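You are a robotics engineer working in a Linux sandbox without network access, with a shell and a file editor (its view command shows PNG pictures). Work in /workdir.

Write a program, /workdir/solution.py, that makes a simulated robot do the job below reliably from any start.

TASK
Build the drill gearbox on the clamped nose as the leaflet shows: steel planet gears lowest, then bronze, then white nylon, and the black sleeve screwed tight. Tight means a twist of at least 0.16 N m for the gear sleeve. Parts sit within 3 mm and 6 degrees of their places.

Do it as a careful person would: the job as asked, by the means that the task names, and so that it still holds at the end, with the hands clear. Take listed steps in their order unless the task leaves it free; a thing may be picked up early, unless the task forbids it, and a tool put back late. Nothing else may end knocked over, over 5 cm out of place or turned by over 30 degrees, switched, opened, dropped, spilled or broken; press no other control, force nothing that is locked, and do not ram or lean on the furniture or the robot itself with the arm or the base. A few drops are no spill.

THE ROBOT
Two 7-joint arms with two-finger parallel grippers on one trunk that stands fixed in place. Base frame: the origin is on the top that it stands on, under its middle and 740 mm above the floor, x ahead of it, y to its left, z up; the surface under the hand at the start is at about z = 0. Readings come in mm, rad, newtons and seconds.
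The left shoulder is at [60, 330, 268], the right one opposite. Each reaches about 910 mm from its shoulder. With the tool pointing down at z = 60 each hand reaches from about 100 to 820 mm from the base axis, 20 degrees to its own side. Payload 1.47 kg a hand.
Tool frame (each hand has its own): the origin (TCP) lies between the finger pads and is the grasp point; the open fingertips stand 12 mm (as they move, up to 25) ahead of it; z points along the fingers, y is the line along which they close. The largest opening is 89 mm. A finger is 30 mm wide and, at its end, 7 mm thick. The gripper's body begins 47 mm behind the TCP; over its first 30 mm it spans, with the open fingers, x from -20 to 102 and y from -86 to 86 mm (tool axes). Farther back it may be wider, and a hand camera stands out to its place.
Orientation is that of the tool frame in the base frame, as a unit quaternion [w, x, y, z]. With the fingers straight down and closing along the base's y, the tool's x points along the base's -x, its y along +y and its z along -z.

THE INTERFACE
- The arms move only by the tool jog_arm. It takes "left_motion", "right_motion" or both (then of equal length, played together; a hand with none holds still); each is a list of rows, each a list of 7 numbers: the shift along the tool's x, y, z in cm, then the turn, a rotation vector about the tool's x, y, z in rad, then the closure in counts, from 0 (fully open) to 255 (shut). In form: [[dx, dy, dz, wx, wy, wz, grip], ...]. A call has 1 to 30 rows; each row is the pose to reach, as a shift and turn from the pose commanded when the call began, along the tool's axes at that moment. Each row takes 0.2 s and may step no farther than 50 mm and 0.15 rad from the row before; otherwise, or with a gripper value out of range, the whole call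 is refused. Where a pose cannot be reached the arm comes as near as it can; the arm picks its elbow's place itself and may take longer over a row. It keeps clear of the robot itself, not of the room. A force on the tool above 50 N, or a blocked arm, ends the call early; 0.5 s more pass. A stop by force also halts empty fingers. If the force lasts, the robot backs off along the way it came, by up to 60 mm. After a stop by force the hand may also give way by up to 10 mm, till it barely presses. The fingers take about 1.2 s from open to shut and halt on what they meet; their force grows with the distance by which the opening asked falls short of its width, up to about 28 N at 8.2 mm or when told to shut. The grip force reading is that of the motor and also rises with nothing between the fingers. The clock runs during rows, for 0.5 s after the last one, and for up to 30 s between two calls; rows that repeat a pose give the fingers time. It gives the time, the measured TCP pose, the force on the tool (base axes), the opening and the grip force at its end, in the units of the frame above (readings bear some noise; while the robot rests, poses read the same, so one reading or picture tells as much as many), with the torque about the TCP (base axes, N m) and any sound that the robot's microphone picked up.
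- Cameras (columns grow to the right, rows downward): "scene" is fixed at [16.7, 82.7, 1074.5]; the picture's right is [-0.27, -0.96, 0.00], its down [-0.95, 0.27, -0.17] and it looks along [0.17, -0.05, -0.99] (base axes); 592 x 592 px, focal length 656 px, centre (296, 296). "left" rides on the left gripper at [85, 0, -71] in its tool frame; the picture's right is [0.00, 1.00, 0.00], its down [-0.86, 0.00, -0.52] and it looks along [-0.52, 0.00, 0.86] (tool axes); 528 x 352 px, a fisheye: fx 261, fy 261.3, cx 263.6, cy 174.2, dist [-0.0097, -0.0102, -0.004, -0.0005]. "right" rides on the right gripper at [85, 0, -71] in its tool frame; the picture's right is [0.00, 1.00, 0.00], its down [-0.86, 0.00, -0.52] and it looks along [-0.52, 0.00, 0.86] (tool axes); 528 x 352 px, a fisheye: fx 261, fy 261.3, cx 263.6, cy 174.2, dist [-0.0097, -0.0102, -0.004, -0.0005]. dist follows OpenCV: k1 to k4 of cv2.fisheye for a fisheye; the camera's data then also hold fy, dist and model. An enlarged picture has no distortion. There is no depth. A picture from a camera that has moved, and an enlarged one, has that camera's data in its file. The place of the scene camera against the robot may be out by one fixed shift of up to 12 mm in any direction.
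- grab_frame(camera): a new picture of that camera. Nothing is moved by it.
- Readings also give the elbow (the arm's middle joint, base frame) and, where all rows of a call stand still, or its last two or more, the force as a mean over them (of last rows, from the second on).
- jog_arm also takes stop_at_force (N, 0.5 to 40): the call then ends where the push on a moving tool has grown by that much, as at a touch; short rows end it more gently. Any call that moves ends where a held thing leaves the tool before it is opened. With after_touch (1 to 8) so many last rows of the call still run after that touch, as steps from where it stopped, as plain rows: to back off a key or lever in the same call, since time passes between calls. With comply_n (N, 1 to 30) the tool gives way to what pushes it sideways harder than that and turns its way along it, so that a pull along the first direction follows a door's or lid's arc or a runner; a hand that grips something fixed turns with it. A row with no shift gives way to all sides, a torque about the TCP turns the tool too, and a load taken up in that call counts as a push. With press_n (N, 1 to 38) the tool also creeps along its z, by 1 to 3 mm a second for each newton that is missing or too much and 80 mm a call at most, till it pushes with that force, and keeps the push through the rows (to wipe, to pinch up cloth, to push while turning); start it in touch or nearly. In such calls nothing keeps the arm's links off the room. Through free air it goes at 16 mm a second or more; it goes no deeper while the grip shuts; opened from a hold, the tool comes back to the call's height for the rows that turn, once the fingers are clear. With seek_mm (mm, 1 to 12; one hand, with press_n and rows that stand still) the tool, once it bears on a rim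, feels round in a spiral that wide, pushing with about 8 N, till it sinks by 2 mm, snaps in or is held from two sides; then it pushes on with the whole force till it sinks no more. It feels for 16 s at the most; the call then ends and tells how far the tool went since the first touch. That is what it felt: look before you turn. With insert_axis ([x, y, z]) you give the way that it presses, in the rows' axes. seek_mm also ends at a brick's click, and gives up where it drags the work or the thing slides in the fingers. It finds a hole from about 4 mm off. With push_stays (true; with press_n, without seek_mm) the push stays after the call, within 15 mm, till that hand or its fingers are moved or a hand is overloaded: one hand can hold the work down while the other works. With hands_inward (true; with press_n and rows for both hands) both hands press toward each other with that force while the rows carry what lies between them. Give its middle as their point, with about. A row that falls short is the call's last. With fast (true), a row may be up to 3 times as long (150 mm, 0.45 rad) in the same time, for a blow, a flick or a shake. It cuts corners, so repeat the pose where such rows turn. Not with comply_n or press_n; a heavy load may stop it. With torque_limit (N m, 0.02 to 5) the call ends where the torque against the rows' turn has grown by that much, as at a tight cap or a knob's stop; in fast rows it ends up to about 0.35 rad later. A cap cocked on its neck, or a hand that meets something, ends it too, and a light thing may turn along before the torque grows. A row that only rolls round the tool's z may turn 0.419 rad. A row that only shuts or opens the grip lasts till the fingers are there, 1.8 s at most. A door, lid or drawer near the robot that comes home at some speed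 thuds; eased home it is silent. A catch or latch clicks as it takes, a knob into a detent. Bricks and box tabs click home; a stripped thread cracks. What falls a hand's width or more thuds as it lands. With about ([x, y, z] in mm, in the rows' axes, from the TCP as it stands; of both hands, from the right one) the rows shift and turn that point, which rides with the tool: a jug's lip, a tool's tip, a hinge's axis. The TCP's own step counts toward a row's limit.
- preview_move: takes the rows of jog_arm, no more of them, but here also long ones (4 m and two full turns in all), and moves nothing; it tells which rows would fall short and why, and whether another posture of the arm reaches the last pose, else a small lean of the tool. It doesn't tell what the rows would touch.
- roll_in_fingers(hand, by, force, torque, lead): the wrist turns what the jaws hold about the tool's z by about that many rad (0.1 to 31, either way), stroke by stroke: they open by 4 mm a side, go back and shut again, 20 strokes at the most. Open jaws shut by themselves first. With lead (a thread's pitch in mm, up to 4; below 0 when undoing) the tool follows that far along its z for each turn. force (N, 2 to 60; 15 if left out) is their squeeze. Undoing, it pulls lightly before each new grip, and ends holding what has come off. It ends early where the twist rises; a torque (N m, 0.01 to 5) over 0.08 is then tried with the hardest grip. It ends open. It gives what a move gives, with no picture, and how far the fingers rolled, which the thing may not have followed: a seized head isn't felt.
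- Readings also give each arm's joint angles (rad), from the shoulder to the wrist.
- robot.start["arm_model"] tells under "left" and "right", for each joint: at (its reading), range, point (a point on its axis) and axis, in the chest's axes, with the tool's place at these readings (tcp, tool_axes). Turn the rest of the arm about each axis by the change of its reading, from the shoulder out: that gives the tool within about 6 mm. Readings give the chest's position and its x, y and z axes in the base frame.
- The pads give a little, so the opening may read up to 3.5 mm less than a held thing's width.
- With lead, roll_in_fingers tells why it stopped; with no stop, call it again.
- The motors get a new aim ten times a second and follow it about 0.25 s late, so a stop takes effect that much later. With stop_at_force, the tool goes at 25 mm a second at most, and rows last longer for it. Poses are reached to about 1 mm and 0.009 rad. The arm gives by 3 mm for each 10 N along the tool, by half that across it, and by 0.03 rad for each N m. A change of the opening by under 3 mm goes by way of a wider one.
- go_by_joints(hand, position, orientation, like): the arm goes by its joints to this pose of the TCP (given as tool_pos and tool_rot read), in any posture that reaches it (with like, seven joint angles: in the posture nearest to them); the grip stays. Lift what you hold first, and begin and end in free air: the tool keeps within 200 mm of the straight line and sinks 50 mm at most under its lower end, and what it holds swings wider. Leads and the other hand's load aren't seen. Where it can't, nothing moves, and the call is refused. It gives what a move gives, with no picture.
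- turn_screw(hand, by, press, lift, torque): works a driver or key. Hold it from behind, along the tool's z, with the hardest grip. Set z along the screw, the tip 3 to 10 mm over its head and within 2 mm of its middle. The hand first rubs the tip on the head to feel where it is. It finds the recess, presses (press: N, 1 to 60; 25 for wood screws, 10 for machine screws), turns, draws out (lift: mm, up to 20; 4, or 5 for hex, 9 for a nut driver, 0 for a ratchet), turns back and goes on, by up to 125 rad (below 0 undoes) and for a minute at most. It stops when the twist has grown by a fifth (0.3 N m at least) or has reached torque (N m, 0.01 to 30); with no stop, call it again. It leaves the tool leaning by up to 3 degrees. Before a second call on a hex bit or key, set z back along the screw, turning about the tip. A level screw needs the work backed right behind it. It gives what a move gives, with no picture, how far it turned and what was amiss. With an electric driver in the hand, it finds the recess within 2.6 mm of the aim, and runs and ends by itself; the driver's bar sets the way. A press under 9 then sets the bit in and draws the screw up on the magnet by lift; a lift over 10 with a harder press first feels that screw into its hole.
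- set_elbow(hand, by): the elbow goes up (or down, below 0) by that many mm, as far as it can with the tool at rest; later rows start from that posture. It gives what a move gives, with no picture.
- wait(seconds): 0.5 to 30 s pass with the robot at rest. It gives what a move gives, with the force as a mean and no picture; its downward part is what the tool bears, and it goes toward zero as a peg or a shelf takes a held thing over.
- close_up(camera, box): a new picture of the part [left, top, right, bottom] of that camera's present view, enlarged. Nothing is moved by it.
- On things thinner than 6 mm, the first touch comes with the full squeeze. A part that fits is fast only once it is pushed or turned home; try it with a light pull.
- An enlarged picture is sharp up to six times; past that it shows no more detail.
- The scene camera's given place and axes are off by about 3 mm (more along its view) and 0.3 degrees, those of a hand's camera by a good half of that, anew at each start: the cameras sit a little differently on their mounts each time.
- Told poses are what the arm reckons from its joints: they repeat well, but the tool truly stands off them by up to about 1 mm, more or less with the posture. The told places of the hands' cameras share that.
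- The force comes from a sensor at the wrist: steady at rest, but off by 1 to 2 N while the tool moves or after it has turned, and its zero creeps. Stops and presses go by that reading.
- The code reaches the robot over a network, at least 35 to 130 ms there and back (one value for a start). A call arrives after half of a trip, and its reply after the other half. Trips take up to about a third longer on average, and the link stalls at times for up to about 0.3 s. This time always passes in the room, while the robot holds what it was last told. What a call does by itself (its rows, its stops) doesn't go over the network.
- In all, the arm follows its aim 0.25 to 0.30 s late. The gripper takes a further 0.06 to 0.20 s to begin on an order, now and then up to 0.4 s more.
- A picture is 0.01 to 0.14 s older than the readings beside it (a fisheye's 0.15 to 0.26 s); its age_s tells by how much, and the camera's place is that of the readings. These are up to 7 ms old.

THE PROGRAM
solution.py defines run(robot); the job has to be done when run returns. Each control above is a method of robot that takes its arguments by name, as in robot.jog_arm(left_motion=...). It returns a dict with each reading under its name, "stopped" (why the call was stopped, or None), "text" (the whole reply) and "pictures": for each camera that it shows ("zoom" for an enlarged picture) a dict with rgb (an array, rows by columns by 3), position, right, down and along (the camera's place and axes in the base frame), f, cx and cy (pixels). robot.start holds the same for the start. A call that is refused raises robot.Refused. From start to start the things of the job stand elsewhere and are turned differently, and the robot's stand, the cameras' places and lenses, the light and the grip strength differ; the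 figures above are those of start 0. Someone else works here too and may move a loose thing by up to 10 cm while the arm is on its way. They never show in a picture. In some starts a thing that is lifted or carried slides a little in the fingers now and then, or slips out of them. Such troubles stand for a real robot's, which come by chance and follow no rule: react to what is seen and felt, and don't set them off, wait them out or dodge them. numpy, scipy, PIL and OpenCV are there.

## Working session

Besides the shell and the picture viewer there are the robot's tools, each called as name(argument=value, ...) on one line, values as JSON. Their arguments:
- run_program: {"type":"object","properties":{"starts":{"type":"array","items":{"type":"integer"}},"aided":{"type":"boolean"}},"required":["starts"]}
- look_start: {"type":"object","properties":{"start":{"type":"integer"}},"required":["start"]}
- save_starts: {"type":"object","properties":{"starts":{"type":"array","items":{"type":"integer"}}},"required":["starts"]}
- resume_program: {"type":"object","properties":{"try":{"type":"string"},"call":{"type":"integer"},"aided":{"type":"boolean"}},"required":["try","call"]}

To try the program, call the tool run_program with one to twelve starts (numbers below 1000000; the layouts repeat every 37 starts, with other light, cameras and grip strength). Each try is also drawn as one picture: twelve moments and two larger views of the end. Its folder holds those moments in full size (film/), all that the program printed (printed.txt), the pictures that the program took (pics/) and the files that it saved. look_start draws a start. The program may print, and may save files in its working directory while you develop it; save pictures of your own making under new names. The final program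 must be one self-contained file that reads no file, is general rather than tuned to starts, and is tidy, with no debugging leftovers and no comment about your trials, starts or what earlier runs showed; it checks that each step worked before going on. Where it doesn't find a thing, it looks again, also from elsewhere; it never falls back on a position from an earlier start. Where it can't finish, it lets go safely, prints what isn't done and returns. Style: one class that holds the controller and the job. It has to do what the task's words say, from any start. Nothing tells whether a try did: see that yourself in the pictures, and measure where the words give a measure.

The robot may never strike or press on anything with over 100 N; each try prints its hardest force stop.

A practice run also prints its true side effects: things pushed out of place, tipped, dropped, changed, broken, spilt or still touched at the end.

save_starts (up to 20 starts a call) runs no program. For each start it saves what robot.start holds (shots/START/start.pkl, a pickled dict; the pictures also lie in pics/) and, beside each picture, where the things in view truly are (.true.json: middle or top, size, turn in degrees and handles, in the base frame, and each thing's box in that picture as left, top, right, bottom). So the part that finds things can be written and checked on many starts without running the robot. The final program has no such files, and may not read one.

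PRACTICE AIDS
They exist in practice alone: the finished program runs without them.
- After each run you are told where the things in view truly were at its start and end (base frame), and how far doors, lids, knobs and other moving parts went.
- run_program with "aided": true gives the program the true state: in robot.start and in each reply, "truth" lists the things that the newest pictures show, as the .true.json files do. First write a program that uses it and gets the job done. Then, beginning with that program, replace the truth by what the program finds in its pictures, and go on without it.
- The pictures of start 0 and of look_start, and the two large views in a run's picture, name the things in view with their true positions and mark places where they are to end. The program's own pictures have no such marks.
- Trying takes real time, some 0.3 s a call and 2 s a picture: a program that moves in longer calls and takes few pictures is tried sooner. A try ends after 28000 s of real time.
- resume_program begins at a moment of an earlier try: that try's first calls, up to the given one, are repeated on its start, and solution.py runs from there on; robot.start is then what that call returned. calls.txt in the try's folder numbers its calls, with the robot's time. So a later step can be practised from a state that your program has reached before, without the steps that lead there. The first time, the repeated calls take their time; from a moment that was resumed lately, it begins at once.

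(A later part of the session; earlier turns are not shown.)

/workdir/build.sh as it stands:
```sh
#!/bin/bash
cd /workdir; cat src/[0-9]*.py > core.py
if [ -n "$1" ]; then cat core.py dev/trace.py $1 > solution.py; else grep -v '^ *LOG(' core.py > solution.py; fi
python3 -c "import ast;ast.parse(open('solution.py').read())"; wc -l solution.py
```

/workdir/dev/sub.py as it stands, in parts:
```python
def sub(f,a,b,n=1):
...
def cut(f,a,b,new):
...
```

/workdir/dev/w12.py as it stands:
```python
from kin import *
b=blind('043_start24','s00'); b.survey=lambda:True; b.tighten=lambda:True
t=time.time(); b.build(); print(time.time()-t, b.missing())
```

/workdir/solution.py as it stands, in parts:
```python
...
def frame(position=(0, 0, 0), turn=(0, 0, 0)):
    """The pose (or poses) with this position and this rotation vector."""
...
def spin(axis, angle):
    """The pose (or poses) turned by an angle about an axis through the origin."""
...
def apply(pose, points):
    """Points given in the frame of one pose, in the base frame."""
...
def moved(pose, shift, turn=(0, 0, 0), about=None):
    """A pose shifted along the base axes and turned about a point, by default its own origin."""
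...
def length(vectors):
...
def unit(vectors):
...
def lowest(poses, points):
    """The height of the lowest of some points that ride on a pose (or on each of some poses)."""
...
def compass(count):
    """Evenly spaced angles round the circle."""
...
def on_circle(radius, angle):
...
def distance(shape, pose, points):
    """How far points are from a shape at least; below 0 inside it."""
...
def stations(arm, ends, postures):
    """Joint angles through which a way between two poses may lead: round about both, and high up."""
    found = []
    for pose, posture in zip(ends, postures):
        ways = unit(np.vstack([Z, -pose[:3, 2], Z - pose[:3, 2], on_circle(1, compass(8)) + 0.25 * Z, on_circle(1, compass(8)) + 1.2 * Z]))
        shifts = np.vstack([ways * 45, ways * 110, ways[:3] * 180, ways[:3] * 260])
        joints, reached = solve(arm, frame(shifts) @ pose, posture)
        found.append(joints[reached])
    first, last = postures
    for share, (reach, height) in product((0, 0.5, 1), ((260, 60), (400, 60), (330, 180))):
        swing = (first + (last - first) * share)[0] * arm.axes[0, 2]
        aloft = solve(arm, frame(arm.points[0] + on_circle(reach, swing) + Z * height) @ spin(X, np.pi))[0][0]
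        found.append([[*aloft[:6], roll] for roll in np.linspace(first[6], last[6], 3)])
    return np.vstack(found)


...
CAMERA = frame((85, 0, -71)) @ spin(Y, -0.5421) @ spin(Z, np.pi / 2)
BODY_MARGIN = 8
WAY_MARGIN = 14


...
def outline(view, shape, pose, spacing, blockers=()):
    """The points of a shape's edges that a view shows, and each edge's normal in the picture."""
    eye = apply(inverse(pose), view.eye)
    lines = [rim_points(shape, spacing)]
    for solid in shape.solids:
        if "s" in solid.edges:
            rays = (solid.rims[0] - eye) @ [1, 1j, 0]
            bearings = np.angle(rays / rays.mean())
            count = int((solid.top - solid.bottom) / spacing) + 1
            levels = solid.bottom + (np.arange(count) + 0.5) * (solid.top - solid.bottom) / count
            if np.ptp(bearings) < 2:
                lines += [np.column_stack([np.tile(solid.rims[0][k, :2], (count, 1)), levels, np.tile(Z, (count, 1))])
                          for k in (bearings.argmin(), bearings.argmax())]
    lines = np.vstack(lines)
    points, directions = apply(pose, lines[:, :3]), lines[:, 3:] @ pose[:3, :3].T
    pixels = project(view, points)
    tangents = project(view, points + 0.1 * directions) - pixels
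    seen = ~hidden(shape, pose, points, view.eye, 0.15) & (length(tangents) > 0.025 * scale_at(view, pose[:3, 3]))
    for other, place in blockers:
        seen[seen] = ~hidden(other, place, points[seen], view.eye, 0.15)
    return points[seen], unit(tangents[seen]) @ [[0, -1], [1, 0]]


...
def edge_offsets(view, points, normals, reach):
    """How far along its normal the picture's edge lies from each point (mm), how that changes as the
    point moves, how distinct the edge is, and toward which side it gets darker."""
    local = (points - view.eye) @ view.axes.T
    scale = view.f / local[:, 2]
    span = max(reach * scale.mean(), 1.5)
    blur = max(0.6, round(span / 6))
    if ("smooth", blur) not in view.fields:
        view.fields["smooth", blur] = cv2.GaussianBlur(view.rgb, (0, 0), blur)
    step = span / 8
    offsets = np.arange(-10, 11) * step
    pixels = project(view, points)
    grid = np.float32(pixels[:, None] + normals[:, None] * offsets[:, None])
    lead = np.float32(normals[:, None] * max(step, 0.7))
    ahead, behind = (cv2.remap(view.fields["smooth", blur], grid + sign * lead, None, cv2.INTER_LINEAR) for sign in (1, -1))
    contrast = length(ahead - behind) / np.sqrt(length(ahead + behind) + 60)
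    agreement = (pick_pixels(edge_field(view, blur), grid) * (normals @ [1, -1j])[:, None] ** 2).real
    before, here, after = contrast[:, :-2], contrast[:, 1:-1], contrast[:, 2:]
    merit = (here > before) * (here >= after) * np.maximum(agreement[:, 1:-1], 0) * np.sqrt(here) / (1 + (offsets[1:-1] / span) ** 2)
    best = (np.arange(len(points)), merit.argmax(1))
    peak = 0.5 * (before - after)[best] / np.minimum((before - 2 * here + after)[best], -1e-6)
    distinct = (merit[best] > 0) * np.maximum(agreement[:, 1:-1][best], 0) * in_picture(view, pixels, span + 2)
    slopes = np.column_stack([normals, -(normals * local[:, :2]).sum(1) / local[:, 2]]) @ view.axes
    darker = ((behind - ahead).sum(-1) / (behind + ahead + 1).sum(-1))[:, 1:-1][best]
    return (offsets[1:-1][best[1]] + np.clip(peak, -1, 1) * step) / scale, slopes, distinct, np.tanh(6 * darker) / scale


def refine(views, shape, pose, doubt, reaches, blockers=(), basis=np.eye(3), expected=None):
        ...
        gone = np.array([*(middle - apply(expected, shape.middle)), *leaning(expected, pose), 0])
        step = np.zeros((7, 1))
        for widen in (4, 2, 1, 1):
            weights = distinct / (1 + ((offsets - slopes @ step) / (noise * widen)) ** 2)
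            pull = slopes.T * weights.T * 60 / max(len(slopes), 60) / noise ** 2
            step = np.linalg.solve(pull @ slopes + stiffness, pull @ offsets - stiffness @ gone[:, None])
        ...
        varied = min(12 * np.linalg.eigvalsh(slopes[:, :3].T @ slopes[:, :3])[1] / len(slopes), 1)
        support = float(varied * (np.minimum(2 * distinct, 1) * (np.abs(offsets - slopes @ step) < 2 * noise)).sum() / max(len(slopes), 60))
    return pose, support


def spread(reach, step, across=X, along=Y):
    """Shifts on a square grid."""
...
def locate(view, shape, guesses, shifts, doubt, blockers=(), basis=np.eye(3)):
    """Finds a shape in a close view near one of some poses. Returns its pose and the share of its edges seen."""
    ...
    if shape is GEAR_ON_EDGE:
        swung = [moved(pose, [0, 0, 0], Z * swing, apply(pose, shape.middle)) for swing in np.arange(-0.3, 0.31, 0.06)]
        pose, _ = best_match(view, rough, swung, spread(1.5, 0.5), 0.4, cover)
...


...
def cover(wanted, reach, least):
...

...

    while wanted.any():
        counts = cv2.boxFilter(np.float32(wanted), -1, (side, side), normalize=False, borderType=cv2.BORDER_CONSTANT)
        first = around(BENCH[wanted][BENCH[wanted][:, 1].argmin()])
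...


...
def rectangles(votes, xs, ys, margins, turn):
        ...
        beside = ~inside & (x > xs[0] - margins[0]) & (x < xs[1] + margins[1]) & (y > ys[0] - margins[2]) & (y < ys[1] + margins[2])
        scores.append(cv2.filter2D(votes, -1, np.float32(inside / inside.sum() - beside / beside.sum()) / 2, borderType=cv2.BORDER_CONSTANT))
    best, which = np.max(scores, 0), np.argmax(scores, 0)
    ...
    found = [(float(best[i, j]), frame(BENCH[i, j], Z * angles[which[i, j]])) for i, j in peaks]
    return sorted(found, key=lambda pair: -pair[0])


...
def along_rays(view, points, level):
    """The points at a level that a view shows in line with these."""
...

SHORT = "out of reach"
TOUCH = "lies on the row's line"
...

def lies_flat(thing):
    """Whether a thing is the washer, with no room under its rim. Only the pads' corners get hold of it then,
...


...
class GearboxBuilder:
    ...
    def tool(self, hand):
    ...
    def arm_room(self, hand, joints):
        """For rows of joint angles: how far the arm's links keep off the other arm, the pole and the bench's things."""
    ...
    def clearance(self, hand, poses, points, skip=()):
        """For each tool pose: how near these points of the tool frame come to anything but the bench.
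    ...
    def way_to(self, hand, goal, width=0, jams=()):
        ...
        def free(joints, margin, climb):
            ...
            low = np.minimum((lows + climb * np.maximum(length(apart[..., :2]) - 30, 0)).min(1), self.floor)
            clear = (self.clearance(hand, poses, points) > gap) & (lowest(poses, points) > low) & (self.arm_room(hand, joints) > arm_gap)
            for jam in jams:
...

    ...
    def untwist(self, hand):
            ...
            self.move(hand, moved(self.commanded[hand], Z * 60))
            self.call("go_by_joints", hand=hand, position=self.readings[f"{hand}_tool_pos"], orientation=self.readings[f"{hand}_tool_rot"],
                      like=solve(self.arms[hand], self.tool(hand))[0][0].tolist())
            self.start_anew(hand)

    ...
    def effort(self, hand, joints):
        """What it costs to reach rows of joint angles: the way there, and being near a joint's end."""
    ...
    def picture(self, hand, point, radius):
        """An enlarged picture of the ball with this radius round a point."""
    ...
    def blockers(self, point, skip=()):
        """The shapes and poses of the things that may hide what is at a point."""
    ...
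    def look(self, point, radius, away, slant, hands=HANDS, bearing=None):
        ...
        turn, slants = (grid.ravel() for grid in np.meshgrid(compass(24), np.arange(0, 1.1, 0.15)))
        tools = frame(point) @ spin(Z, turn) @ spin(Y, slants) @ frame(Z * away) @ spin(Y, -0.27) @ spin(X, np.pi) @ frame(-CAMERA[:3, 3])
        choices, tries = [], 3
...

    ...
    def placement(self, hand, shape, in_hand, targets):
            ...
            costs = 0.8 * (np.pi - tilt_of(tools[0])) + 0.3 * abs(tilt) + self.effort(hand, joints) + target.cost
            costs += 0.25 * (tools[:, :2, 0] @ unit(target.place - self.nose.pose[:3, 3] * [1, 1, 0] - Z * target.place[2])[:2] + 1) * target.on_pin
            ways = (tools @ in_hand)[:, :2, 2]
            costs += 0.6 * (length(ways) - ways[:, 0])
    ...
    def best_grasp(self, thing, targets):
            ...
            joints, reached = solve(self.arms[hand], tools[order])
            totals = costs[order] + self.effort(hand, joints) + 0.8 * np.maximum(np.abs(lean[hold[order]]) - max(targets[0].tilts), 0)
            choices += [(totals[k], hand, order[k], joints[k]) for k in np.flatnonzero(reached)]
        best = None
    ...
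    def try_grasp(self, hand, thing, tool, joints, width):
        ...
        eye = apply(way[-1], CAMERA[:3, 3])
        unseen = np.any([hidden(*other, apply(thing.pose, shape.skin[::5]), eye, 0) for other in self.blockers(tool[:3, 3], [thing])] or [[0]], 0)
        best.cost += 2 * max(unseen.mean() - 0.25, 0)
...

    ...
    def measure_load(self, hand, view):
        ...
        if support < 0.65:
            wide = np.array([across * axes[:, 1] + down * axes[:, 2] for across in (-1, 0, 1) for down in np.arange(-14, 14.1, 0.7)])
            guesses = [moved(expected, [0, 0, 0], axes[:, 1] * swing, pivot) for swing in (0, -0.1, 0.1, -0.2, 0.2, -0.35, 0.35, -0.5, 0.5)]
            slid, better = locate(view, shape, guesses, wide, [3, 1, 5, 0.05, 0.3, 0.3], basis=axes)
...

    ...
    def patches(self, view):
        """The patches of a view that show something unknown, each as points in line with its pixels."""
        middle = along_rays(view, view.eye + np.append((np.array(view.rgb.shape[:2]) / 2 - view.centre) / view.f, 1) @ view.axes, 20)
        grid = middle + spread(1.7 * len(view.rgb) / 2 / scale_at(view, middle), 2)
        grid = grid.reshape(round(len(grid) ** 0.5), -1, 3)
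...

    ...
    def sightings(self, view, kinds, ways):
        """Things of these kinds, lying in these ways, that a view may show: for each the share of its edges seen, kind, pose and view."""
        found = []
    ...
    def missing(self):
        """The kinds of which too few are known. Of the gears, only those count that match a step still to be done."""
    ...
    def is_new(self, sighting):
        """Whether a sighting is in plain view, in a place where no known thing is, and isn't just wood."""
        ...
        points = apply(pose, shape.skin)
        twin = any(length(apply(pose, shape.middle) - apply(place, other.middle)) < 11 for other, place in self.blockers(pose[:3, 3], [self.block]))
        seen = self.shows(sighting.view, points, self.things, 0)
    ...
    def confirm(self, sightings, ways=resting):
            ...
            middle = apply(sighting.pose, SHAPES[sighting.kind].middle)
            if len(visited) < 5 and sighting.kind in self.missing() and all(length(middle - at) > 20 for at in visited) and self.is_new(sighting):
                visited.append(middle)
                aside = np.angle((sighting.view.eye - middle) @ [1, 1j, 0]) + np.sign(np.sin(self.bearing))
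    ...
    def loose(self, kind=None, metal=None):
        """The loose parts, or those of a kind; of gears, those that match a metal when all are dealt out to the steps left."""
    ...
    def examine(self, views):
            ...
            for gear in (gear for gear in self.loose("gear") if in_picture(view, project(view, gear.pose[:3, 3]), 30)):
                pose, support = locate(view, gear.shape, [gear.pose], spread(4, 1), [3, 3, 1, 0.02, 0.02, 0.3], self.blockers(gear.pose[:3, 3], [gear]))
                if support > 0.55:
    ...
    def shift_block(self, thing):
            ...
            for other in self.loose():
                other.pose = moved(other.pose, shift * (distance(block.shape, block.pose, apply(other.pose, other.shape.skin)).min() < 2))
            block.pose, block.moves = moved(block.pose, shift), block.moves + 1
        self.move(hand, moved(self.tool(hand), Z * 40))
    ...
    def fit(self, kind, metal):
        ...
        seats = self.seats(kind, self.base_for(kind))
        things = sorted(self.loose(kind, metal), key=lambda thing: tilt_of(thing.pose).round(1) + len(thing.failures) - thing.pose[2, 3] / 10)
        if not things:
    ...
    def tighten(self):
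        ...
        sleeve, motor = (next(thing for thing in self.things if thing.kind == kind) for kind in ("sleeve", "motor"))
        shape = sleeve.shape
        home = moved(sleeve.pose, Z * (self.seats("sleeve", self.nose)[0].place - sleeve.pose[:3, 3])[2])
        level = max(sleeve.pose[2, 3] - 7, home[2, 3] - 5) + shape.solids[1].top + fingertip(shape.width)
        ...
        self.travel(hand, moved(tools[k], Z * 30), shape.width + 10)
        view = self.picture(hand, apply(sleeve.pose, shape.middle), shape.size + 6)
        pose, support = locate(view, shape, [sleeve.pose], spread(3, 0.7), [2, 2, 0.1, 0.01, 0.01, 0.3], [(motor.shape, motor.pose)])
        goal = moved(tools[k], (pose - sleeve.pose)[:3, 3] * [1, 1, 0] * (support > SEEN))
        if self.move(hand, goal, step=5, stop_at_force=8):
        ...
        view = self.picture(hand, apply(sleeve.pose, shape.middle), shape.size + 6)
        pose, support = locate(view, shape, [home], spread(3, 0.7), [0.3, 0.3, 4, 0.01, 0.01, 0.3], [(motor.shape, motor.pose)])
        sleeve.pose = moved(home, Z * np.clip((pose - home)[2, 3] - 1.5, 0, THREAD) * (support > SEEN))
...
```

```bash
cd /workdir; cp solution.py /tmp/before.py; cat > dev/ed.py <<'E'
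from sub import *
def w(n,a,b,ind): sub(n,a+" "+b,a+"\n"+" "*ind+b)
w(3,"Z - pose[:3, 2],","on_circle(1, compass(8)) + 0.25 * Z",31)
sub(4,"merit = (here > before) * (here >= after) * np.maximum(agreement[:, 1:-1], 0) * np.sqrt(here) / (1 + (offsets[1:-1] / span) ** 2)",
 "merit = ((here > before) * (here >= after) * np.maximum(agreement[:, 1:-1], 0) * np.sqrt(here)\n             / (1 + (offsets[1:-1] / span) ** 2))")
w(4,"< 2 * noise)).sum()","/ max(len(slopes), 60))",24)
w(4,"beside / beside.sum()) / 2,","borderType",35)
sub(6,"clear = (self.clearance(hand, poses, points) > gap) & (lowest(poses, points) > low) & (self.arm_room(hand, joints) > arm_gap)",
 "clear = ((self.clearance(hand, poses, points) > gap) & (lowest(poses, points) > low)\n                     & (self.arm_room(hand, joints) > arm_gap))")
sub(6,'''_tool_pos"], orientation=self.readings[f"{hand}_tool_rot"],
                      like=''','''_tool_pos"],
                      orientation=self.readings[f"{hand}_tool_rot"], like=''')
sub(6,"tools = frame(point) @ spin(Z, turn) @ spin(Y, slants) @ frame(Z * away) @ spin(Y, -0.27) @ spin(X, np.pi) @ frame(-CAMERA[:3, 3])",
 "tools = (frame(point) @ spin(Z, turn) @ spin(Y, slants) @ frame(Z * away)\n                 @ spin(Y, -0.27) @ spin(X, np.pi) @ frame(-CAMERA[:3, 3]))")
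sub(7,"""            costs += 0.25 * (tools[:, :2, 0] @ unit(target.place - self.nose.pose[:3, 3] * [1, 1, 0] - Z * target.place[2])[:2] + 1) * target.on_pin
""","""            outward = unit((target.place - self.nose.pose[:3, 3])[:2])
            costs += 0.25 * (tools[:, :2, 0] @ outward + 1) * target.on_pin
""")
sub(7,"""            totals = costs[order] + self.effort(hand, joints) + 0.8 * np.maximum(np.abs(lean[hold[order]]) - max(targets[0].tilts), 0)
""","""            steeper = np.maximum(np.abs(lean[hold[order]]) - max(targets[0].tilts), 0)
            totals = costs[order] + self.effort(hand, joints) + 0.8 * steeper
""")
w(7,"eye, 0)","for other in self.blockers(tool[:3, 3]",25)
w(7,"down * axes[:, 2]","for across in",29)
w(7,"swing, pivot)","for swing in",23)
sub(8,"""        middle = along_rays(view, view.eye + np.append((np.array(view.rgb.shape[:2]) / 2 - view.centre) / view.f, 1) @ view.axes, 20)
""","""        ahead = np.append((np.array(view.rgb.shape[:2]) / 2 - view.centre) / view.f, 1) @ view.axes
        middle = along_rays(view, view.eye + ahead, 20)
""")
sub(8,'''that a view may show: for each the share of its edges seen, kind, pose and view."""''','''that a view may show; each with the share of its edges seen."""''')
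w(8,"other.middle)) < 11","for other, place in",19)
sub(8,"""            if len(visited) < 5 and sighting.kind in self.missing() and all(length(middle - at) > 20 for at in visited) and self.is_new(sighting):
""","""            elsewhere = all(length(middle - at) > 20 for at in visited)
            if len(visited) < 5 and sighting.kind in self.missing() and elsewhere and self.is_new(sighting):
""")
w(8,"[3, 3, 1, 0.02, 0.02, 0.3],","self.blockers(gear.pose",39)
sub(9,"""                other.pose = moved(other.pose, shift * (distance(block.shape, block.pose, apply(other.pose, other.shape.skin)).min() < 2))
""","""                if distance(block.shape, block.pose, apply(other.pose, other.shape.skin)).min() < 2:
                    other.pose = moved(other.pose, shift)
""")
w(9,"sorted(self.loose(kind, metal),","key=lambda",24)
sub(9,"""        view = self.picture(hand, apply(sleeve.pose, shape.middle), shape.size + 6)
        pose, support = locate(view, shape, [sleeve.pose], spread(3, 0.7), [2, 2, 0.1, 0.01, 0.01, 0.3], [(motor.shape, motor.pose)])
""","""        view = self.picture(hand, apply(sleeve.pose, shape.middle), shape.size + 6)
        pose, support = locate(view, shape, [sleeve.pose], spread(3, 0.7), [2, 2, 0.1, 0.01, 0.01, 0.3], blockers)
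""")
sub(9,"[0.3, 0.3, 4, 0.01, 0.01, 0.3], [(motor.shape, motor.pose)])","[0.3, 0.3, 4, 0.01, 0.01, 0.3], blockers)")
sub(9,"""        shape = sleeve.shape
""","""        shape, blockers = sleeve.shape, [(motor.shape, motor.pose)]
""")
sub(4,"""BODY_MARGIN = 8
WAY_MARGIN = 14
""","")
cut(5,'SHORT = "out of reach"',"def lies_flat",'''# ---------------------------------------------------------------- the job's facts and limits

STEPS = [("spindle", None), *[("gear", "steel")] * 3, ("carrier", None), *[("gear", "bronze")] * 3, ("carrier", None),
         *[("gear", "nylon")] * 3, ("ring", None), ("washer", None), ("motor", None), ("sleeve", None)]
COUNTS = {"motor": 1, "sleeve": 1, "ring": 1, "washer": 1, "spindle": 1, "carrier": 2, "gear": 9}
# How high a part's seat is above the part that it goes onto, and how far above its mate it is measured.
SEAT_LEVELS = {"spindle": 22.6, "ring": 62, "washer": 41.2, "motor": 33, "sleeve": 54, "gear": 0, "carrier": 0}
HOVER = {"spindle": 12, "gear": 13, "carrier": 25, "ring": 12, "washer": 25, "motor": 25, "sleeve": 12}
# The tilts at which a part rests on the bench, each with the number of headings to look for.
RESTS = {"gear": [(0, 1), (np.pi / 2, 15)], "carrier": [(0, 1), (0.56, 16), (0.3, 8), (np.pi, 1), (-2.47, 24)],
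         "spindle": [(0, 1), (1.26, 36), (np.pi, 1), (-2.47, 36)], "motor": [(0, 1), (1.67, 36), (1.35, 36), (1, 36), (np.pi, 1)],
         "ring": [(0, 1), (np.pi / 2, 36)], "sleeve": [(0, 1), (np.pi, 1), (np.pi / 2, 36)]}
# The tilts at which a part is let go to stand it up.
TIPS_UPRIGHT = {"gear": (0, 0.3, 0.55), "carrier": (0, 0.56, 1, 1.3)}
# How far beside its seat a part that doesn't go in is aimed, time after time.
MISSES = [(0, 0), (0, 0), (0, 0.9), (0, -0.9), (0.7, 0), (-0.7, 0), (0, 1.8), (0, -1.8)]

THREAD = 5          # how far the sleeve is screwed down
TIGHT = 0.3         # its twist, N m
TRIES = 60          # the most tries at one step
PATIENCE = 1500     # the most seconds for one step
SEEN = 0.4          # the least share of its edges by which a known thing is made out
LET_GO = 6          # how much wider than a part the fingers open to let it go
LIFT = 10           # how far a part is lifted straight up
MOST_LEAN = 1.1     # of the hand at a grasp
STEEP = 0.6         # the lean from which the elbow is watched
ABOVE_ALL = 280     # the height that clears things not yet surveyed
ABOVE_PARTS = 80    # the height that clears all loose parts
BODY_MARGIN = 8     # kept off the other arm and the camera pole
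WAY_MARGIN = 14     # kept off all things on free ways
SCATTER = np.diag([0.5] * 3 + [0.004] * 3) ** 2     # of a reached pose about the commanded one
SHORT, TOUCH = "out of reach", "lies on the row's line"     # words in the robot's replies


''')
E
cat dev/sub.py; ./py ed.py; ./build.sh; python3 dev/names.py solution.py;  awk 'length>132{print FNR": "$0}' solution.py; python3 - <<'E'
import ast,difflib
a,b=(ast.unparse(ast.parse(open(f).read())).split('\n') for f in ('/tmp/before.py','/workdir/solution.py'))
for l in difflib.unified_diff(sorted(a),sorted(b),lineterm='',n=0):
    if l[0] in '+-': print(l[:170])
E
sed -n '/job.s facts/,/^class/p' solution.py | tail -32; (cd dev; timeout 200 ../py w12.py | tail -5)
```

```text
def sub(f,a,b,n=1):
    f='/workdir/src/'+[x for x in __import__('os').listdir('/workdir/src') if x.startswith(str(f))][0] if isinstance(f,int) else f
    s=open(f).read(); assert a in s,(f,a); open(f,'w').write(s.replace(a,b,n))
def cut(f,a,b,new):
    f='/workdir/src/'+[x for x in __import__('os').listdir('/workdir/src') if x.startswith(str(f))][0] if isinstance(f,int) else f
    s=open(f).read(); i=s.index(a); j=s.index(b,i+1) if b else len(s); open(f,'w').write(s[:i]+new+s[j:])
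2102 solution.py
unused []
no such attr set() unused methods set()
--- 
+++ 
+                    other.pose = moved(other.pose, shift)
+                if distance(block.shape, block.pose, apply(other.pose, other.shape.skin)).min() < 2:
-                other.pose = moved(other.pose, shift * (distance(block.shape, block.pose, apply(other.pose, other.shape.skin)).min() < 2))
-            costs += 0.25 * (tools[:, :2, 0] @ unit(target.place - self.nose.pose[:3, 3] * [1, 1, 0] - Z * target.place[2])[:2] + 1) * target.on_pin
+            costs += 0.25 * (tools[:, :2, 0] @ outward + 1) * target.on_pin
+            elsewhere = all((length(middle - at) > 20 for at in visited))
-            if len(visited) < 5 and sighting.kind in self.missing() and all((length(middle - at) > 20 for at in visited)) and self.is_new(sighting):
+            if len(visited) < 5 and sighting.kind in self.missing() and elsewhere and self.is_new(sighting):
+            outward = unit((target.place - self.nose.pose[:3, 3])[:2])
+            steeper = np.maximum(np.abs(lean[hold[order]]) - max(targets[0].tilts), 0)
-            totals = costs[order] + self.effort(hand, joints) + 0.8 * np.maximum(np.abs(lean[hold[order]]) - max(targets[0].tilts), 0)
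+            totals = costs[order] + self.effort(hand, joints) + 0.8 * steeper
-        """Things of these kinds, lying in these ways, that a view may show: for each the share of its edges seen, kind, pose and view."""
+        """Things of these kinds, lying in these ways, that a view may show; each with the share of its edges seen."""
+        ahead = np.append((np.array(view.rgb.shape[:2]) / 2 - view.centre) / view.f, 1) @ view.axes
-        middle = along_rays(view, view.eye + np.append((np.array(view.rgb.shape[:2]) / 2 - view.centre) / view.f, 1) @ view.axes, 20)
+        middle = along_rays(view, view.eye + ahead, 20)
-        pose, support = locate(view, shape, [home], spread(3, 0.7), [0.3, 0.3, 4, 0.01, 0.01, 0.3], [(motor.shape, motor.pose)])
+        pose, support = locate(view, shape, [home], spread(3, 0.7), [0.3, 0.3, 4, 0.01, 0.01, 0.3], blockers)
-        pose, support = locate(view, shape, [sleeve.pose], spread(3, 0.7), [2, 2, 0.1, 0.01, 0.01, 0.3], [(motor.shape, motor.pose)])
+        pose, support = locate(view, shape, [sleeve.pose], spread(3, 0.7), [2, 2, 0.1, 0.01, 0.01, 0.3], blockers)
-        shape = sleeve.shape
+        shape, blockers = (sleeve.shape, [(motor.shape, motor.pose)])
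-SHORT = 'out of reach'
+SHORT, TOUCH = ('out of reach', "lies on the row's line")
-TOUCH = "lies on the row's line"
TIGHT = 0.3         # its twist, N m
TRIES = 60          # the most tries at one step
PATIENCE = 1500     # the most seconds for one step
SEEN = 0.4          # the least share of its edges by which a known thing is made out
LET_GO = 6          # how much wider than a part the fingers open to let it go
LIFT = 10           # how far a part is lifted straight up
MOST_LEAN = 1.1     # of the hand at a grasp
STEEP = 0.6         # the lean from which the elbow is watched
ABOVE_ALL = 280     # the height that clears things not yet surveyed
ABOVE_PARTS = 80    # the height that clears all loose parts
BODY_MARGIN = 8     # kept off the other arm and the camera pole
WAY_MARGIN = 14     # kept off all things on free ways
SCATTER = np.diag([0.5] * 3 + [0.004] * 3) ** 2     # of a reached pose about the commanded one
SHORT, TOUCH = "out of reach", "lies on the row's line"     # words in the robot's replies


def lies_flat(thing):
    """Whether a thing is the washer, with no room under its rim. Only the pads' corners get hold of it then,
    pressed onto the mat, and a hard squeeze makes it pop out."""
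    return bool(thing.kind == "washer" and thing.pose[2, 3] < 20 and abs(thing.pose[2, 2]) > 0.99)


def make_target(place, tilts=(0,), cost=0, skip=(), hover=30, releases=(0, 2, 4, 7), haste=0.1, on_pin=False, **facts):
    """A place to set a part down at one of some tilts, coming from hover above it. The part is let go at one
    of the heights releases, at a cost of haste for each mm. The things to skip aren't in the hand's way."""
    return SimpleNamespace(place=place, tilts=tilts, cost=cost, skip=skip, hover=hover, releases=releases, haste=haste,
                           on_pin=on_pin, **facts)


# ---------------------------------------------------------------- the controller and the job

class GearboxBuilder:
insert washer release 2.0 height 2.00 [0.00 -0.00 20.90|tilt 180.0 yaw 164.1]
insert motor release -2.0 height -2.00 [12.94 -0.00 61.60|tilt 165.0 yaw 130.9]
insert sleeve release 2.0 height 2.00 [-0.00 -0.00 71.59|tilt 180.0 yaw -138.0]
The gearbox is built and its sleeve is tight.
61.08411002159119 []
```

```bash
cd /workdir; ./build.sh; cp solution.py dev/tidy_1940.py; cp -r src dev/src_1940; md5sum solution.py
```

```text
2102 solution.py
d298b6426620e5950f7720e63e675c06  solution.py
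```

run_program(starts=[175,178,154,183,195,165])

```text
start 175: the program ran to its end; ended at 949 s after 468 calls; force stops 0; side effects: none; picture: runs/073_start175/film.png
truly, at the start (base frame, mm): output spindle middle [272.0, -146.0, 39.0], turned 53.0 degrees; steel planet gear middle [374.0, 69.0, 5.0], turned 25.0 degrees; steel planet gear middle [273.0, 253.0, 5.0], turned -173.0 degrees; steel planet gear middle [39.0, 169.0, 5.0], turned -133.0 degrees; planet carrier middle [416.0, -150.0, 11.0], turned -82.0 degrees; bronze planet gear middle [146.0, 292.0, 5.0], turned 67.0 degrees; bronze planet gear middle [332.0, 186.0, 5.0], turned 66.0 degrees; bronze planet gear middle [141.0, 112.0, 5.0], turned 112.0 degrees; planet carrier middle [109.0, -169.0, 11.0], turned -88.0 degrees; nylon planet gear middle [126.0, 72.0, 5.0], turned -71.0 degrees; nylon planet gear middle [153.0, 214.0, 5.0], turned -59.0 degrees; nylon planet gear middle [306.0, 46.0, 5.0], turned 21.0 degrees; ring gear middle [108.0, 15.0, 22.0], turned -154.0 degrees; thrust washer middle [283.0, -68.0, 27.0], turned 110.0 degrees; drill motor middle [114.0, -77.0, 38.0], turned 26.0 degrees; gear sleeve middle [290.0, 112.0, 29.0], turned 107.0 degrees
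truly, at the end (base frame, mm): output spindle middle [220.0, 80.0, 49.0], turned 96.0 degrees; steel planet gear middle [209.0, 72.0, 71.0], turned 33.0 degrees; steel planet gear middle [232.0, 74.0, 71.0], turned -41.0 degrees; planet carrier middle [220.0, 80.0, 91.0], turned -14.0 degrees; bronze planet gear middle [227.0, 91.0, 84.0], turned 166.0 degrees; bronze planet gear middle [207.0, 80.0, 84.0], turned 0.0 degrees; bronze planet gear middle [227.0, 69.0, 84.0], turned -136.0 degrees; nylon planet gear middle [233.0, 77.0, 97.0], turned 29.0 degrees; nylon planet gear middle [211.0, 70.0, 97.0], turned 38.0 degrees; nylon planet gear middle [216.0, 93.0, 97.0], turned 26.0 degrees; ring gear middle [219.0, 80.0, 84.0], turned -159.0 degrees; thrust washer middle [219.0, 80.0, 104.0], turned 137.0 degrees; drill motor middle [219.0, 80.0, 132.0], turned 43.0 degrees; gear sleeve middle [220.0, 80.0, 83.0], turned 107.0 degrees; thumb nut middle [200.0, -496.0, 139.0], turned -90.0 degrees; new armature middle [210.0, -615.0, 70.0], turned 90.0 degrees
Trying again: there is no free way for the hand.
Trying again: there is no free way for the hand.
Trying again: there is no free way for the hand.
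Trying again: there is no free way for the hand.
Trying again: there is no free way for the hand.
Trying again: there is no free way for the hand.
Trying again: there is no free way for the hand.
Trying again: there is no free way for the hand.
Trying again: there is no free way for the hand.
Trying again: there is no free way for the hand.
Trying again: there is no free way for the hand.
Trying again: there is no free way for the hand.
Trying again: there is no free way for the hand.
Trying again: there is no free way for the hand.
Trying again: there is no free way for the hand.
The gearbox is built and its sleeve is tight.

start 178: the program ran to its end; ended at 867 s after 437 calls; force stops 0; side effects: none; picture: runs/073_start178/film.png
truly, at the start (base frame, mm): output spindle middle [199.0, -297.0, 27.0], turned -166.0 degrees; steel planet gear middle [139.0, 78.0, 5.0], turned 161.0 degrees; steel planet gear middle [222.0, 36.0, 5.0], turned -149.0 degrees; steel planet gear middle [124.0, -253.0, 5.0], turned -103.0 degrees; planet carrier middle [221.0, -496.0, 11.0], turned -11.0 degrees; bronze planet gear middle [160.0, -216.0, 5.0], turned 97.0 degrees; bronze planet gear middle [308.0, -266.0, 5.0], turned 126.0 degrees; planet carrier middle [92.0, -203.0, 11.0], turned 2.0 degrees; nylon planet gear middle [311.0, 0.0, 5.0], turned 173.0 degrees; nylon planet gear middle [268.0, 65.0, 5.0], turned 119.0 degrees; nylon planet gear middle [110.0, 42.0, 5.0], turned 178.0 degrees; ring gear middle [376.0, -233.0, 22.0], turned -171.0 degrees; thrust washer middle [288.0, -335.0, 27.0], turned 90.0 degrees; drill motor middle [332.0, -133.0, 38.0], turned 47.0 degrees; gear sleeve middle [244.0, -112.0, 29.0], turned 103.0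 degrees; thumb nut middle [200.0, -724.0, 139.0], turned -90.0 degrees
truly, at the end (base frame, mm): output spindle middle [220.0, -220.0, 49.0], turned -166.0 degrees; steel planet gear middle [224.0, -207.0, 71.0], turned 150.0 degrees; steel planet gear middle [208.0, -223.0, 71.0], turned -46.0 degrees; steel planet gear middle [230.0, -229.0, 71.0], turned -49.0 degrees; planet carrier middle [220.0, -220.0, 91.0], turned 88.0 degrees; bronze planet gear middle [232.0, -213.0, 84.0], turned 87.0 degrees; bronze planet gear middle [209.0, -214.0, 84.0], turned 47.0 degrees; planet carrier middle [220.0, -220.0, 78.0], turned 31.0 degrees; nylon planet gear middle [221.0, -206.0, 97.0], turned 39.0 degrees; nylon planet gear middle [232.0, -226.0, 97.0], turned -51.0 degrees; nylon planet gear middle [209.0, -226.0, 97.0], turned 134.0 degrees; ring gear middle [221.0, -220.0, 84.0], turned -156.0 degrees; thrust washer middle [221.0, -219.0, 104.0], turned 120.0 degrees; drill motor middle [221.0, -220.0, 132.0], turned 44.0 degrees; gear sleeve middle [220.0, -220.0, 83.0], turned 92.0 degrees; thumb nut middle [200.0, -724.0, 139.0], turned -90.0 degrees
Trying again: there is no free way for the hand.
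The gearbox is built and its sleeve is tight.

start 154: the program ran to its end; ended at 1123 s after 563 calls; force stops 0; side effects: none; picture: runs/073_start154/film.png
truly, at the start (base frame, mm): output spindle middle [229.0, -91.0, 27.0], turned -144.0 degrees; steel planet gear middle [249.0, 125.0, 5.0], turned 33.0 degrees; steel planet gear middle [325.0, 69.0, 5.0], turned -56.0 degrees; steel planet gear middle [111.0, 54.0, 5.0], turned 34.0 degrees; planet carrier middle [378.0, -4.0, 11.0], turned 137.0 degrees; bronze planet gear middle [298.0, 211.0, 5.0], turned 177.0 degrees; bronze planet gear middle [321.0, 13.0, 5.0], turned 131.0 degrees; bronze planet gear middle [247.0, 50.0, 5.0], turned -172.0 degrees; planet carrier middle [350.0, -84.0, 11.0], turned -128.0 degrees; nylon planet gear middle [156.0, -49.0, 5.0], turned -1.0 degrees; nylon planet gear middle [265.0, 10.0, 5.0], turned 164.0 degrees; nylon planet gear middle [86.0, -49.0, 5.0], turned 7.0 degrees; ring gear middle [87.0, 230.0, 22.0], turned 169.0 degrees; thrust washer middle [270.0, -155.0, 27.0], turned 90.0 degrees; drill motor middle [232.0, -300.0, 38.0], turned -22.0 degrees; gear sleeve middle [399.0, 187.0, 29.0], turned -165.0 degrees
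truly, at the end (base frame, mm): output spindle middle [220.0, -20.0, 49.0], turned -137.0 degrees; steel planet gear middle [233.0, -24.0, 71.0], turned -177.0 degrees; steel planet gear middle [211.0, -29.0, 71.0], turned -8.0 degrees; steel planet gear middle [217.0, -7.0, 71.0], turned -4.0 degrees; planet carrier middle [221.0, -19.0, 91.0], turned 119.0 degrees; bronze planet gear middle [227.0, -31.0, 84.0], turned -151.0 degrees; bronze planet gear middle [227.0, -8.0, 84.0], turned 58.0 degrees; bronze planet gear middle [208.0, -20.0, 84.0], turned -1.0 degrees; planet carrier middle [221.0, -20.0, 78.0], turned -59.0 degrees; nylon planet gear middle [214.0, -7.0, 97.0], turned 114.0 degrees; nylon planet gear middle [234.0, -19.0, 97.0], turned 157.0 degrees; nylon planet gear middle [214.0, -31.0, 97.0], turned 113.0 degrees; ring gear middle [220.0, -19.0, 84.0], turned 143.0 degrees; thrust washer middle [221.0, -20.0, 104.0], turned 119.0 degrees; drill motor middle [220.0, -20.0, 132.0], turned -6.0 degrees; gear sleeve middle [220.0, -20.0, 83.0], turned 151.0 degrees
Trying again: there is no free way for the hand.
The gearbox is built and its sleeve is tight.

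start 183: the program ran to its end; ended at 852 s after 479 calls; force stops 0; side effects: none; picture: runs/073_start183/film.png
truly, at the start (base frame, mm): output spindle middle [305.0, -81.0, 27.0], turned -169.0 degrees; steel planet gear middle [57.0, 207.0, 5.0], turned 133.0 degrees; steel planet gear middle [442.0, 62.0, 5.0], turned -174.0 degrees; steel planet gear middle [357.0, 173.0, 5.0], turned 3.0 degrees; planet carrier middle [166.0, -28.0, 11.0], turned -114.0 degrees; bronze planet gear middle [350.0, 124.0, 5.0], turned 73.0 degrees; bronze planet gear middle [304.0, 260.0, 5.0], turned -104.0 degrees; bronze planet gear middle [453.0, -235.0, 5.0], turned -123.0 degrees; planet carrier middle [107.0, -145.0, 11.0], turned 49.0 degrees; nylon planet gear middle [288.0, -4.0, 5.0], turned 40.0 degrees; nylon planet gear middle [70.0, 60.0, 5.0], turned -21.0 degrees; nylon planet gear middle [433.0, -107.0, 5.0], turned 115.0 degrees; ring gear middle [248.0, 327.0, 22.0], turned 125.0 degrees; thrust washer middle [270.0, -155.0, 27.0], turned 90.0 degrees; drill motor middle [395.0, -284.0, 38.0], turned -66.0 degrees; gear sleeve middle [198.0, 125.0, 29.0], turned 174.0 degrees
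truly, at the end (base frame, mm): output spindle middle [220.0, -20.0, 49.0], turned -166.0 degrees; steel planet gear middle [229.0, -30.0, 71.0], turned 56.0 degrees; steel planet gear middle [207.0, -24.0, 71.0], turned 91.0 degrees; steel planet gear middle [223.0, -8.0, 71.0], turned -82.0 degrees; planet carrier middle [220.0, -21.0, 91.0], turned 167.0 degrees; bronze planet gear middle [227.0, -10.0, 84.0], turned 44.0 degrees; bronze planet gear middle [206.0, -21.0, 84.0], turned -39.0 degrees; bronze planet gear middle [226.0, -33.0, 84.0], turned -5.0 degrees; nylon planet gear middle [229.0, -11.0, 97.0], turned 107.0 degrees; nylon planet gear middle [224.0, -33.0, 97.0], turned -9.0 degrees; nylon planet gear middle [207.0, -17.0, 97.0], turned 41.0 degrees; ring gear middle [219.0, -20.0, 84.0], turned 111.0 degrees; thrust washer middle [220.0, -21.0, 104.0], turned 105.0 degrees; drill motor middle [219.0, -20.0, 132.0], turned -17.0 degrees; gear sleeve middle [220.0, -20.0, 83.0], turned 156.0 degrees; thumb nut middle [200.0, -596.0, 139.0], turned -90.0 degrees
The gearbox is built and its sleeve is tight.

start 195: the program ran to its end; ended at 916 s after 505 calls; force stops 0; side effects: none; picture: runs/073_start195/film.png
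truly, at the start (base frame, mm): output spindle middle [238.0, 1.0, 14.0], turned -73.0 degrees; steel planet gear middle [315.0, 16.0, 5.0], turned 56.0 degrees; steel planet gear middle [89.0, 243.0, 5.0], turned 2.0 degrees; steel planet gear middle [307.0, 139.0, 5.0], turned -91.0 degrees; planet carrier middle [124.0, 86.0, 11.0], turned -24.0 degrees; bronze planet gear middle [115.0, 187.0, 5.0], turned -141.0 degrees; bronze planet gear middle [260.0, 177.0, 5.0], turned -109.0 degrees; bronze planet gear middle [213.0, 171.0, 5.0], turned -36.0 degrees; planet carrier middle [389.0, 63.0, 11.0], turned -179.0 degrees; nylon planet gear middle [270.0, 9.0, 5.0], turned -14.0 degrees; nylon planet gear middle [235.0, 283.0, 5.0], turned 123.0 degrees; nylon planet gear middle [293.0, 252.0, 5.0], turned -48.0 degrees; ring gear middle [395.0, 183.0, 22.0], turned -126.0 degrees; thrust washer middle [277.0, -75.0, 27.0], turned 89.0 degrees; drill motor middle [105.0, -151.0, 38.0], turned -92.0 degrees; gear sleeve middle [319.0, 323.0, 29.0], turned -23.0 degrees
truly, at the end (base frame, mm): output spindle middle [220.0, 80.0, 49.0], turned -136.0 degrees; steel planet gear middle [233.0, 76.0, 71.0], turned 168.0 degrees; steel planet gear middle [211.0, 71.0, 71.0], turned 112.0 degrees; steel planet gear middle [217.0, 93.0, 71.0], turned -5.0 degrees; planet carrier middle [220.0, 80.0, 91.0], turned -47.0 degrees; bronze planet gear middle [220.0, 93.0, 84.0], turned -165.0 degrees; bronze planet gear middle [232.0, 73.0, 84.0], turned 24.0 degrees; bronze planet gear middle [209.0, 73.0, 84.0], turned 36.0 degrees; planet carrier middle [220.0, 80.0, 78.0], turned -150.0 degrees; nylon planet gear middle [207.0, 77.0, 97.0], turned -164.0 degrees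; nylon planet gear middle [224.0, 93.0, 97.0], turned -171.0 degrees; nylon planet gear middle [229.0, 70.0, 97.0], turned -12.0 degrees; ring gear middle [220.0, 80.0, 84.0], turned -126.0 degrees; thrust washer middle [220.0, 80.0, 104.0], turned 121.0 degrees; drill motor middle [221.0, 80.0, 132.0], turned -91.0 degrees; gear sleeve middle [220.0, 80.0, 83.0], turned -29.0 degrees
Trying again: the gear isn't where it was.
Trying again: the gear can't be made out in the fingers.
The gearbox is built and its sleeve is tight.

start 165: the program ran to its end; ended at 1449 s after 698 calls; force stops 0; side effects: none; picture: runs/073_start165/film.png
truly, at the start (base frame, mm): output spindle middle [400.0, -80.0, 13.0], turned -154.0 degrees; steel planet gear middle [269.0, 187.0, 5.0], turned -154.0 degrees; steel planet gear middle [487.0, 174.0, 5.0], turned -104.0 degrees; steel planet gear middle [366.0, -15.0, 5.0], turned -49.0 degrees; planet carrier middle [379.0, -264.0, 11.0], turned 104.0 degrees; bronze planet gear middle [-46.0, 71.0, 5.0], turned 57.0 degrees; bronze planet gear middle [385.0, 137.0, 5.0], turned -59.0 degrees; bronze planet gear middle [178.0, 55.0, 5.0], turned -86.0 degrees; planet carrier middle [159.0, -256.0, 11.0], turned -157.0 degrees; nylon planet gear middle [264.0, -83.0, 5.0], turned 109.0 degrees; nylon planet gear middle [307.0, 96.0, 7.0], turned 19.0 degrees; nylon planet gear middle [164.0, -68.0, 5.0], turned 35.0 degrees; ring gear middle [258.0, 128.0, 22.0], turned 107.0 degrees; thrust washer middle [301.0, -145.0, 27.0], turned 92.0 degrees; drill motor middle [300.0, -52.0, 22.0], turned -18.0 degrees; gear sleeve middle [97.0, 92.0, 29.0], turned -7.0 degrees
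truly, at the end (base frame, mm): output spindle middle [220.0, -20.0, 49.0], turned 118.0 degrees; steel planet gear middle [233.0, -20.0, 71.0], turned 73.0 degrees; steel planet gear middle [213.0, -31.0, 71.0], turned -135.0 degrees; steel planet gear middle [214.0, -8.0, 71.0], turned -166.0 degrees; planet carrier middle [221.0, -20.0, 78.0], turned 75.0 degrees; bronze planet gear middle [230.0, -30.0, 84.0], turned 48.0 degrees; bronze planet gear middle [208.0, -24.0, 84.0], turned 10.0 degrees; planet carrier middle [221.0, -20.0, 91.0], turned 44.0 degrees; nylon planet gear middle [208.0, -16.0, 97.0], turned 30.0 degrees; nylon planet gear middle [224.0, -33.0, 97.0], turned -58.0 degrees; nylon planet gear middle [230.0, -11.0, 97.0], turned 36.0 degrees; ring gear middle [220.0, -20.0, 84.0], turned 88.0 degrees; thrust washer middle [220.0, -19.0, 104.0], turned 89.0 degrees; drill motor middle [220.0, -21.0, 132.0], turned -90.0 degrees; gear sleeve middle [220.0, -20.0, 83.0], turned -4.0 degrees; thumb nut middle [200.0, -596.0, 139.0], turned -90.0 degrees
Trying again: the fingers didn't close on the gear.
Trying again: the gear isn't where it was.
Trying again: the gear can't be made out in the fingers.
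Trying again: the gear can't be made out in the fingers.
Trying again: the gear isn't where it was.
The gearbox is built and its sleeve is tight.
```

```bash
cd /workdir; ls runs/073_start175 runs/073_start175/pics | head -30; ls runs/073_start175/pics | wc -l; sed -n 1,6p runs/073_start175/calls.txt | cut -c1-300; awk '{print $2,$3,$4}' runs/073_start175/calls.txt | head -3; grep -n -c preview runs/073_start175/calls.txt; cut -c1-140 runs/073_start175/calls.txt | awk '{k=($0~/preview/)?"P":($0~/close_up/)?"C":"j"; printf "%s",k} END{print ""}'
```

```text
runs/073_start175:
calls.txt
film
film.png
pics
printed.txt
solution.py

runs/073_start175/pics:
000_left.json
000_left.png
000_right.json
000_right.png
000_scene.json
000_scene.png
011_zoom.json
011_zoom.png
014_zoom.json
014_zoom.png
019_zoom.json
019_zoom.png
023_zoom.json
023_zoom.png
030_zoom.json
030_zoom.png
033_zoom.json
033_zoom.png
038_zoom.json
038_zoom.png
042_zoom.json
196
1 0.3 s preview_move
2 5.5 s jog_arm
3 5.7 s preview_move
4 12.3 s jog_arm
5 14.8 s jog_arm
6 15.0 s preview_move
0.3 s preview_move
5.5 s jog_arm
5.7 s preview_move
117
PjPjjPjCPjCPjjCPjCPjPjCPjCPjjCPjCPjjCPjCPjCPjPjCPjCPjCPjCPjCPjCPjCPjCPjCPjCPjjPjCPjCPjCPjPjCPjCPjCPjCjjjjPjCjjjjjCPjCPjCPjjjjjPjCjjjjjCPjCPjCjjjjPjCjjjjjCPPPPPPPPPPPPPPPPPPPPPPPPPPjCPjCPjjjjjPjjCjjjjjCPjCPjCPjjjjjPjCjjjjjCPjCPjCPjjjjjPjCjjjjjCPjCPjCjjjjPjCjjjjjCPjCPjCjjjjjjCPjCPjCPjjjjjPjCjjjjjCPjCPjCPjjjjjPjCjjjjjCPjCPjCjjjjPjCjjjjjCPjCPjCPjjjjjPjCjjjjjCPjCPjCjjjjPjCjjjjjCPjCPjCjjjjPjCjjjjjCPjCPjCjjjjPjCjjjjjjjCPjCPjCjjjjPjCjjjjjCPjCPjCPjjjjjPjCjjjjjjCPjCjjjjCPjj
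```

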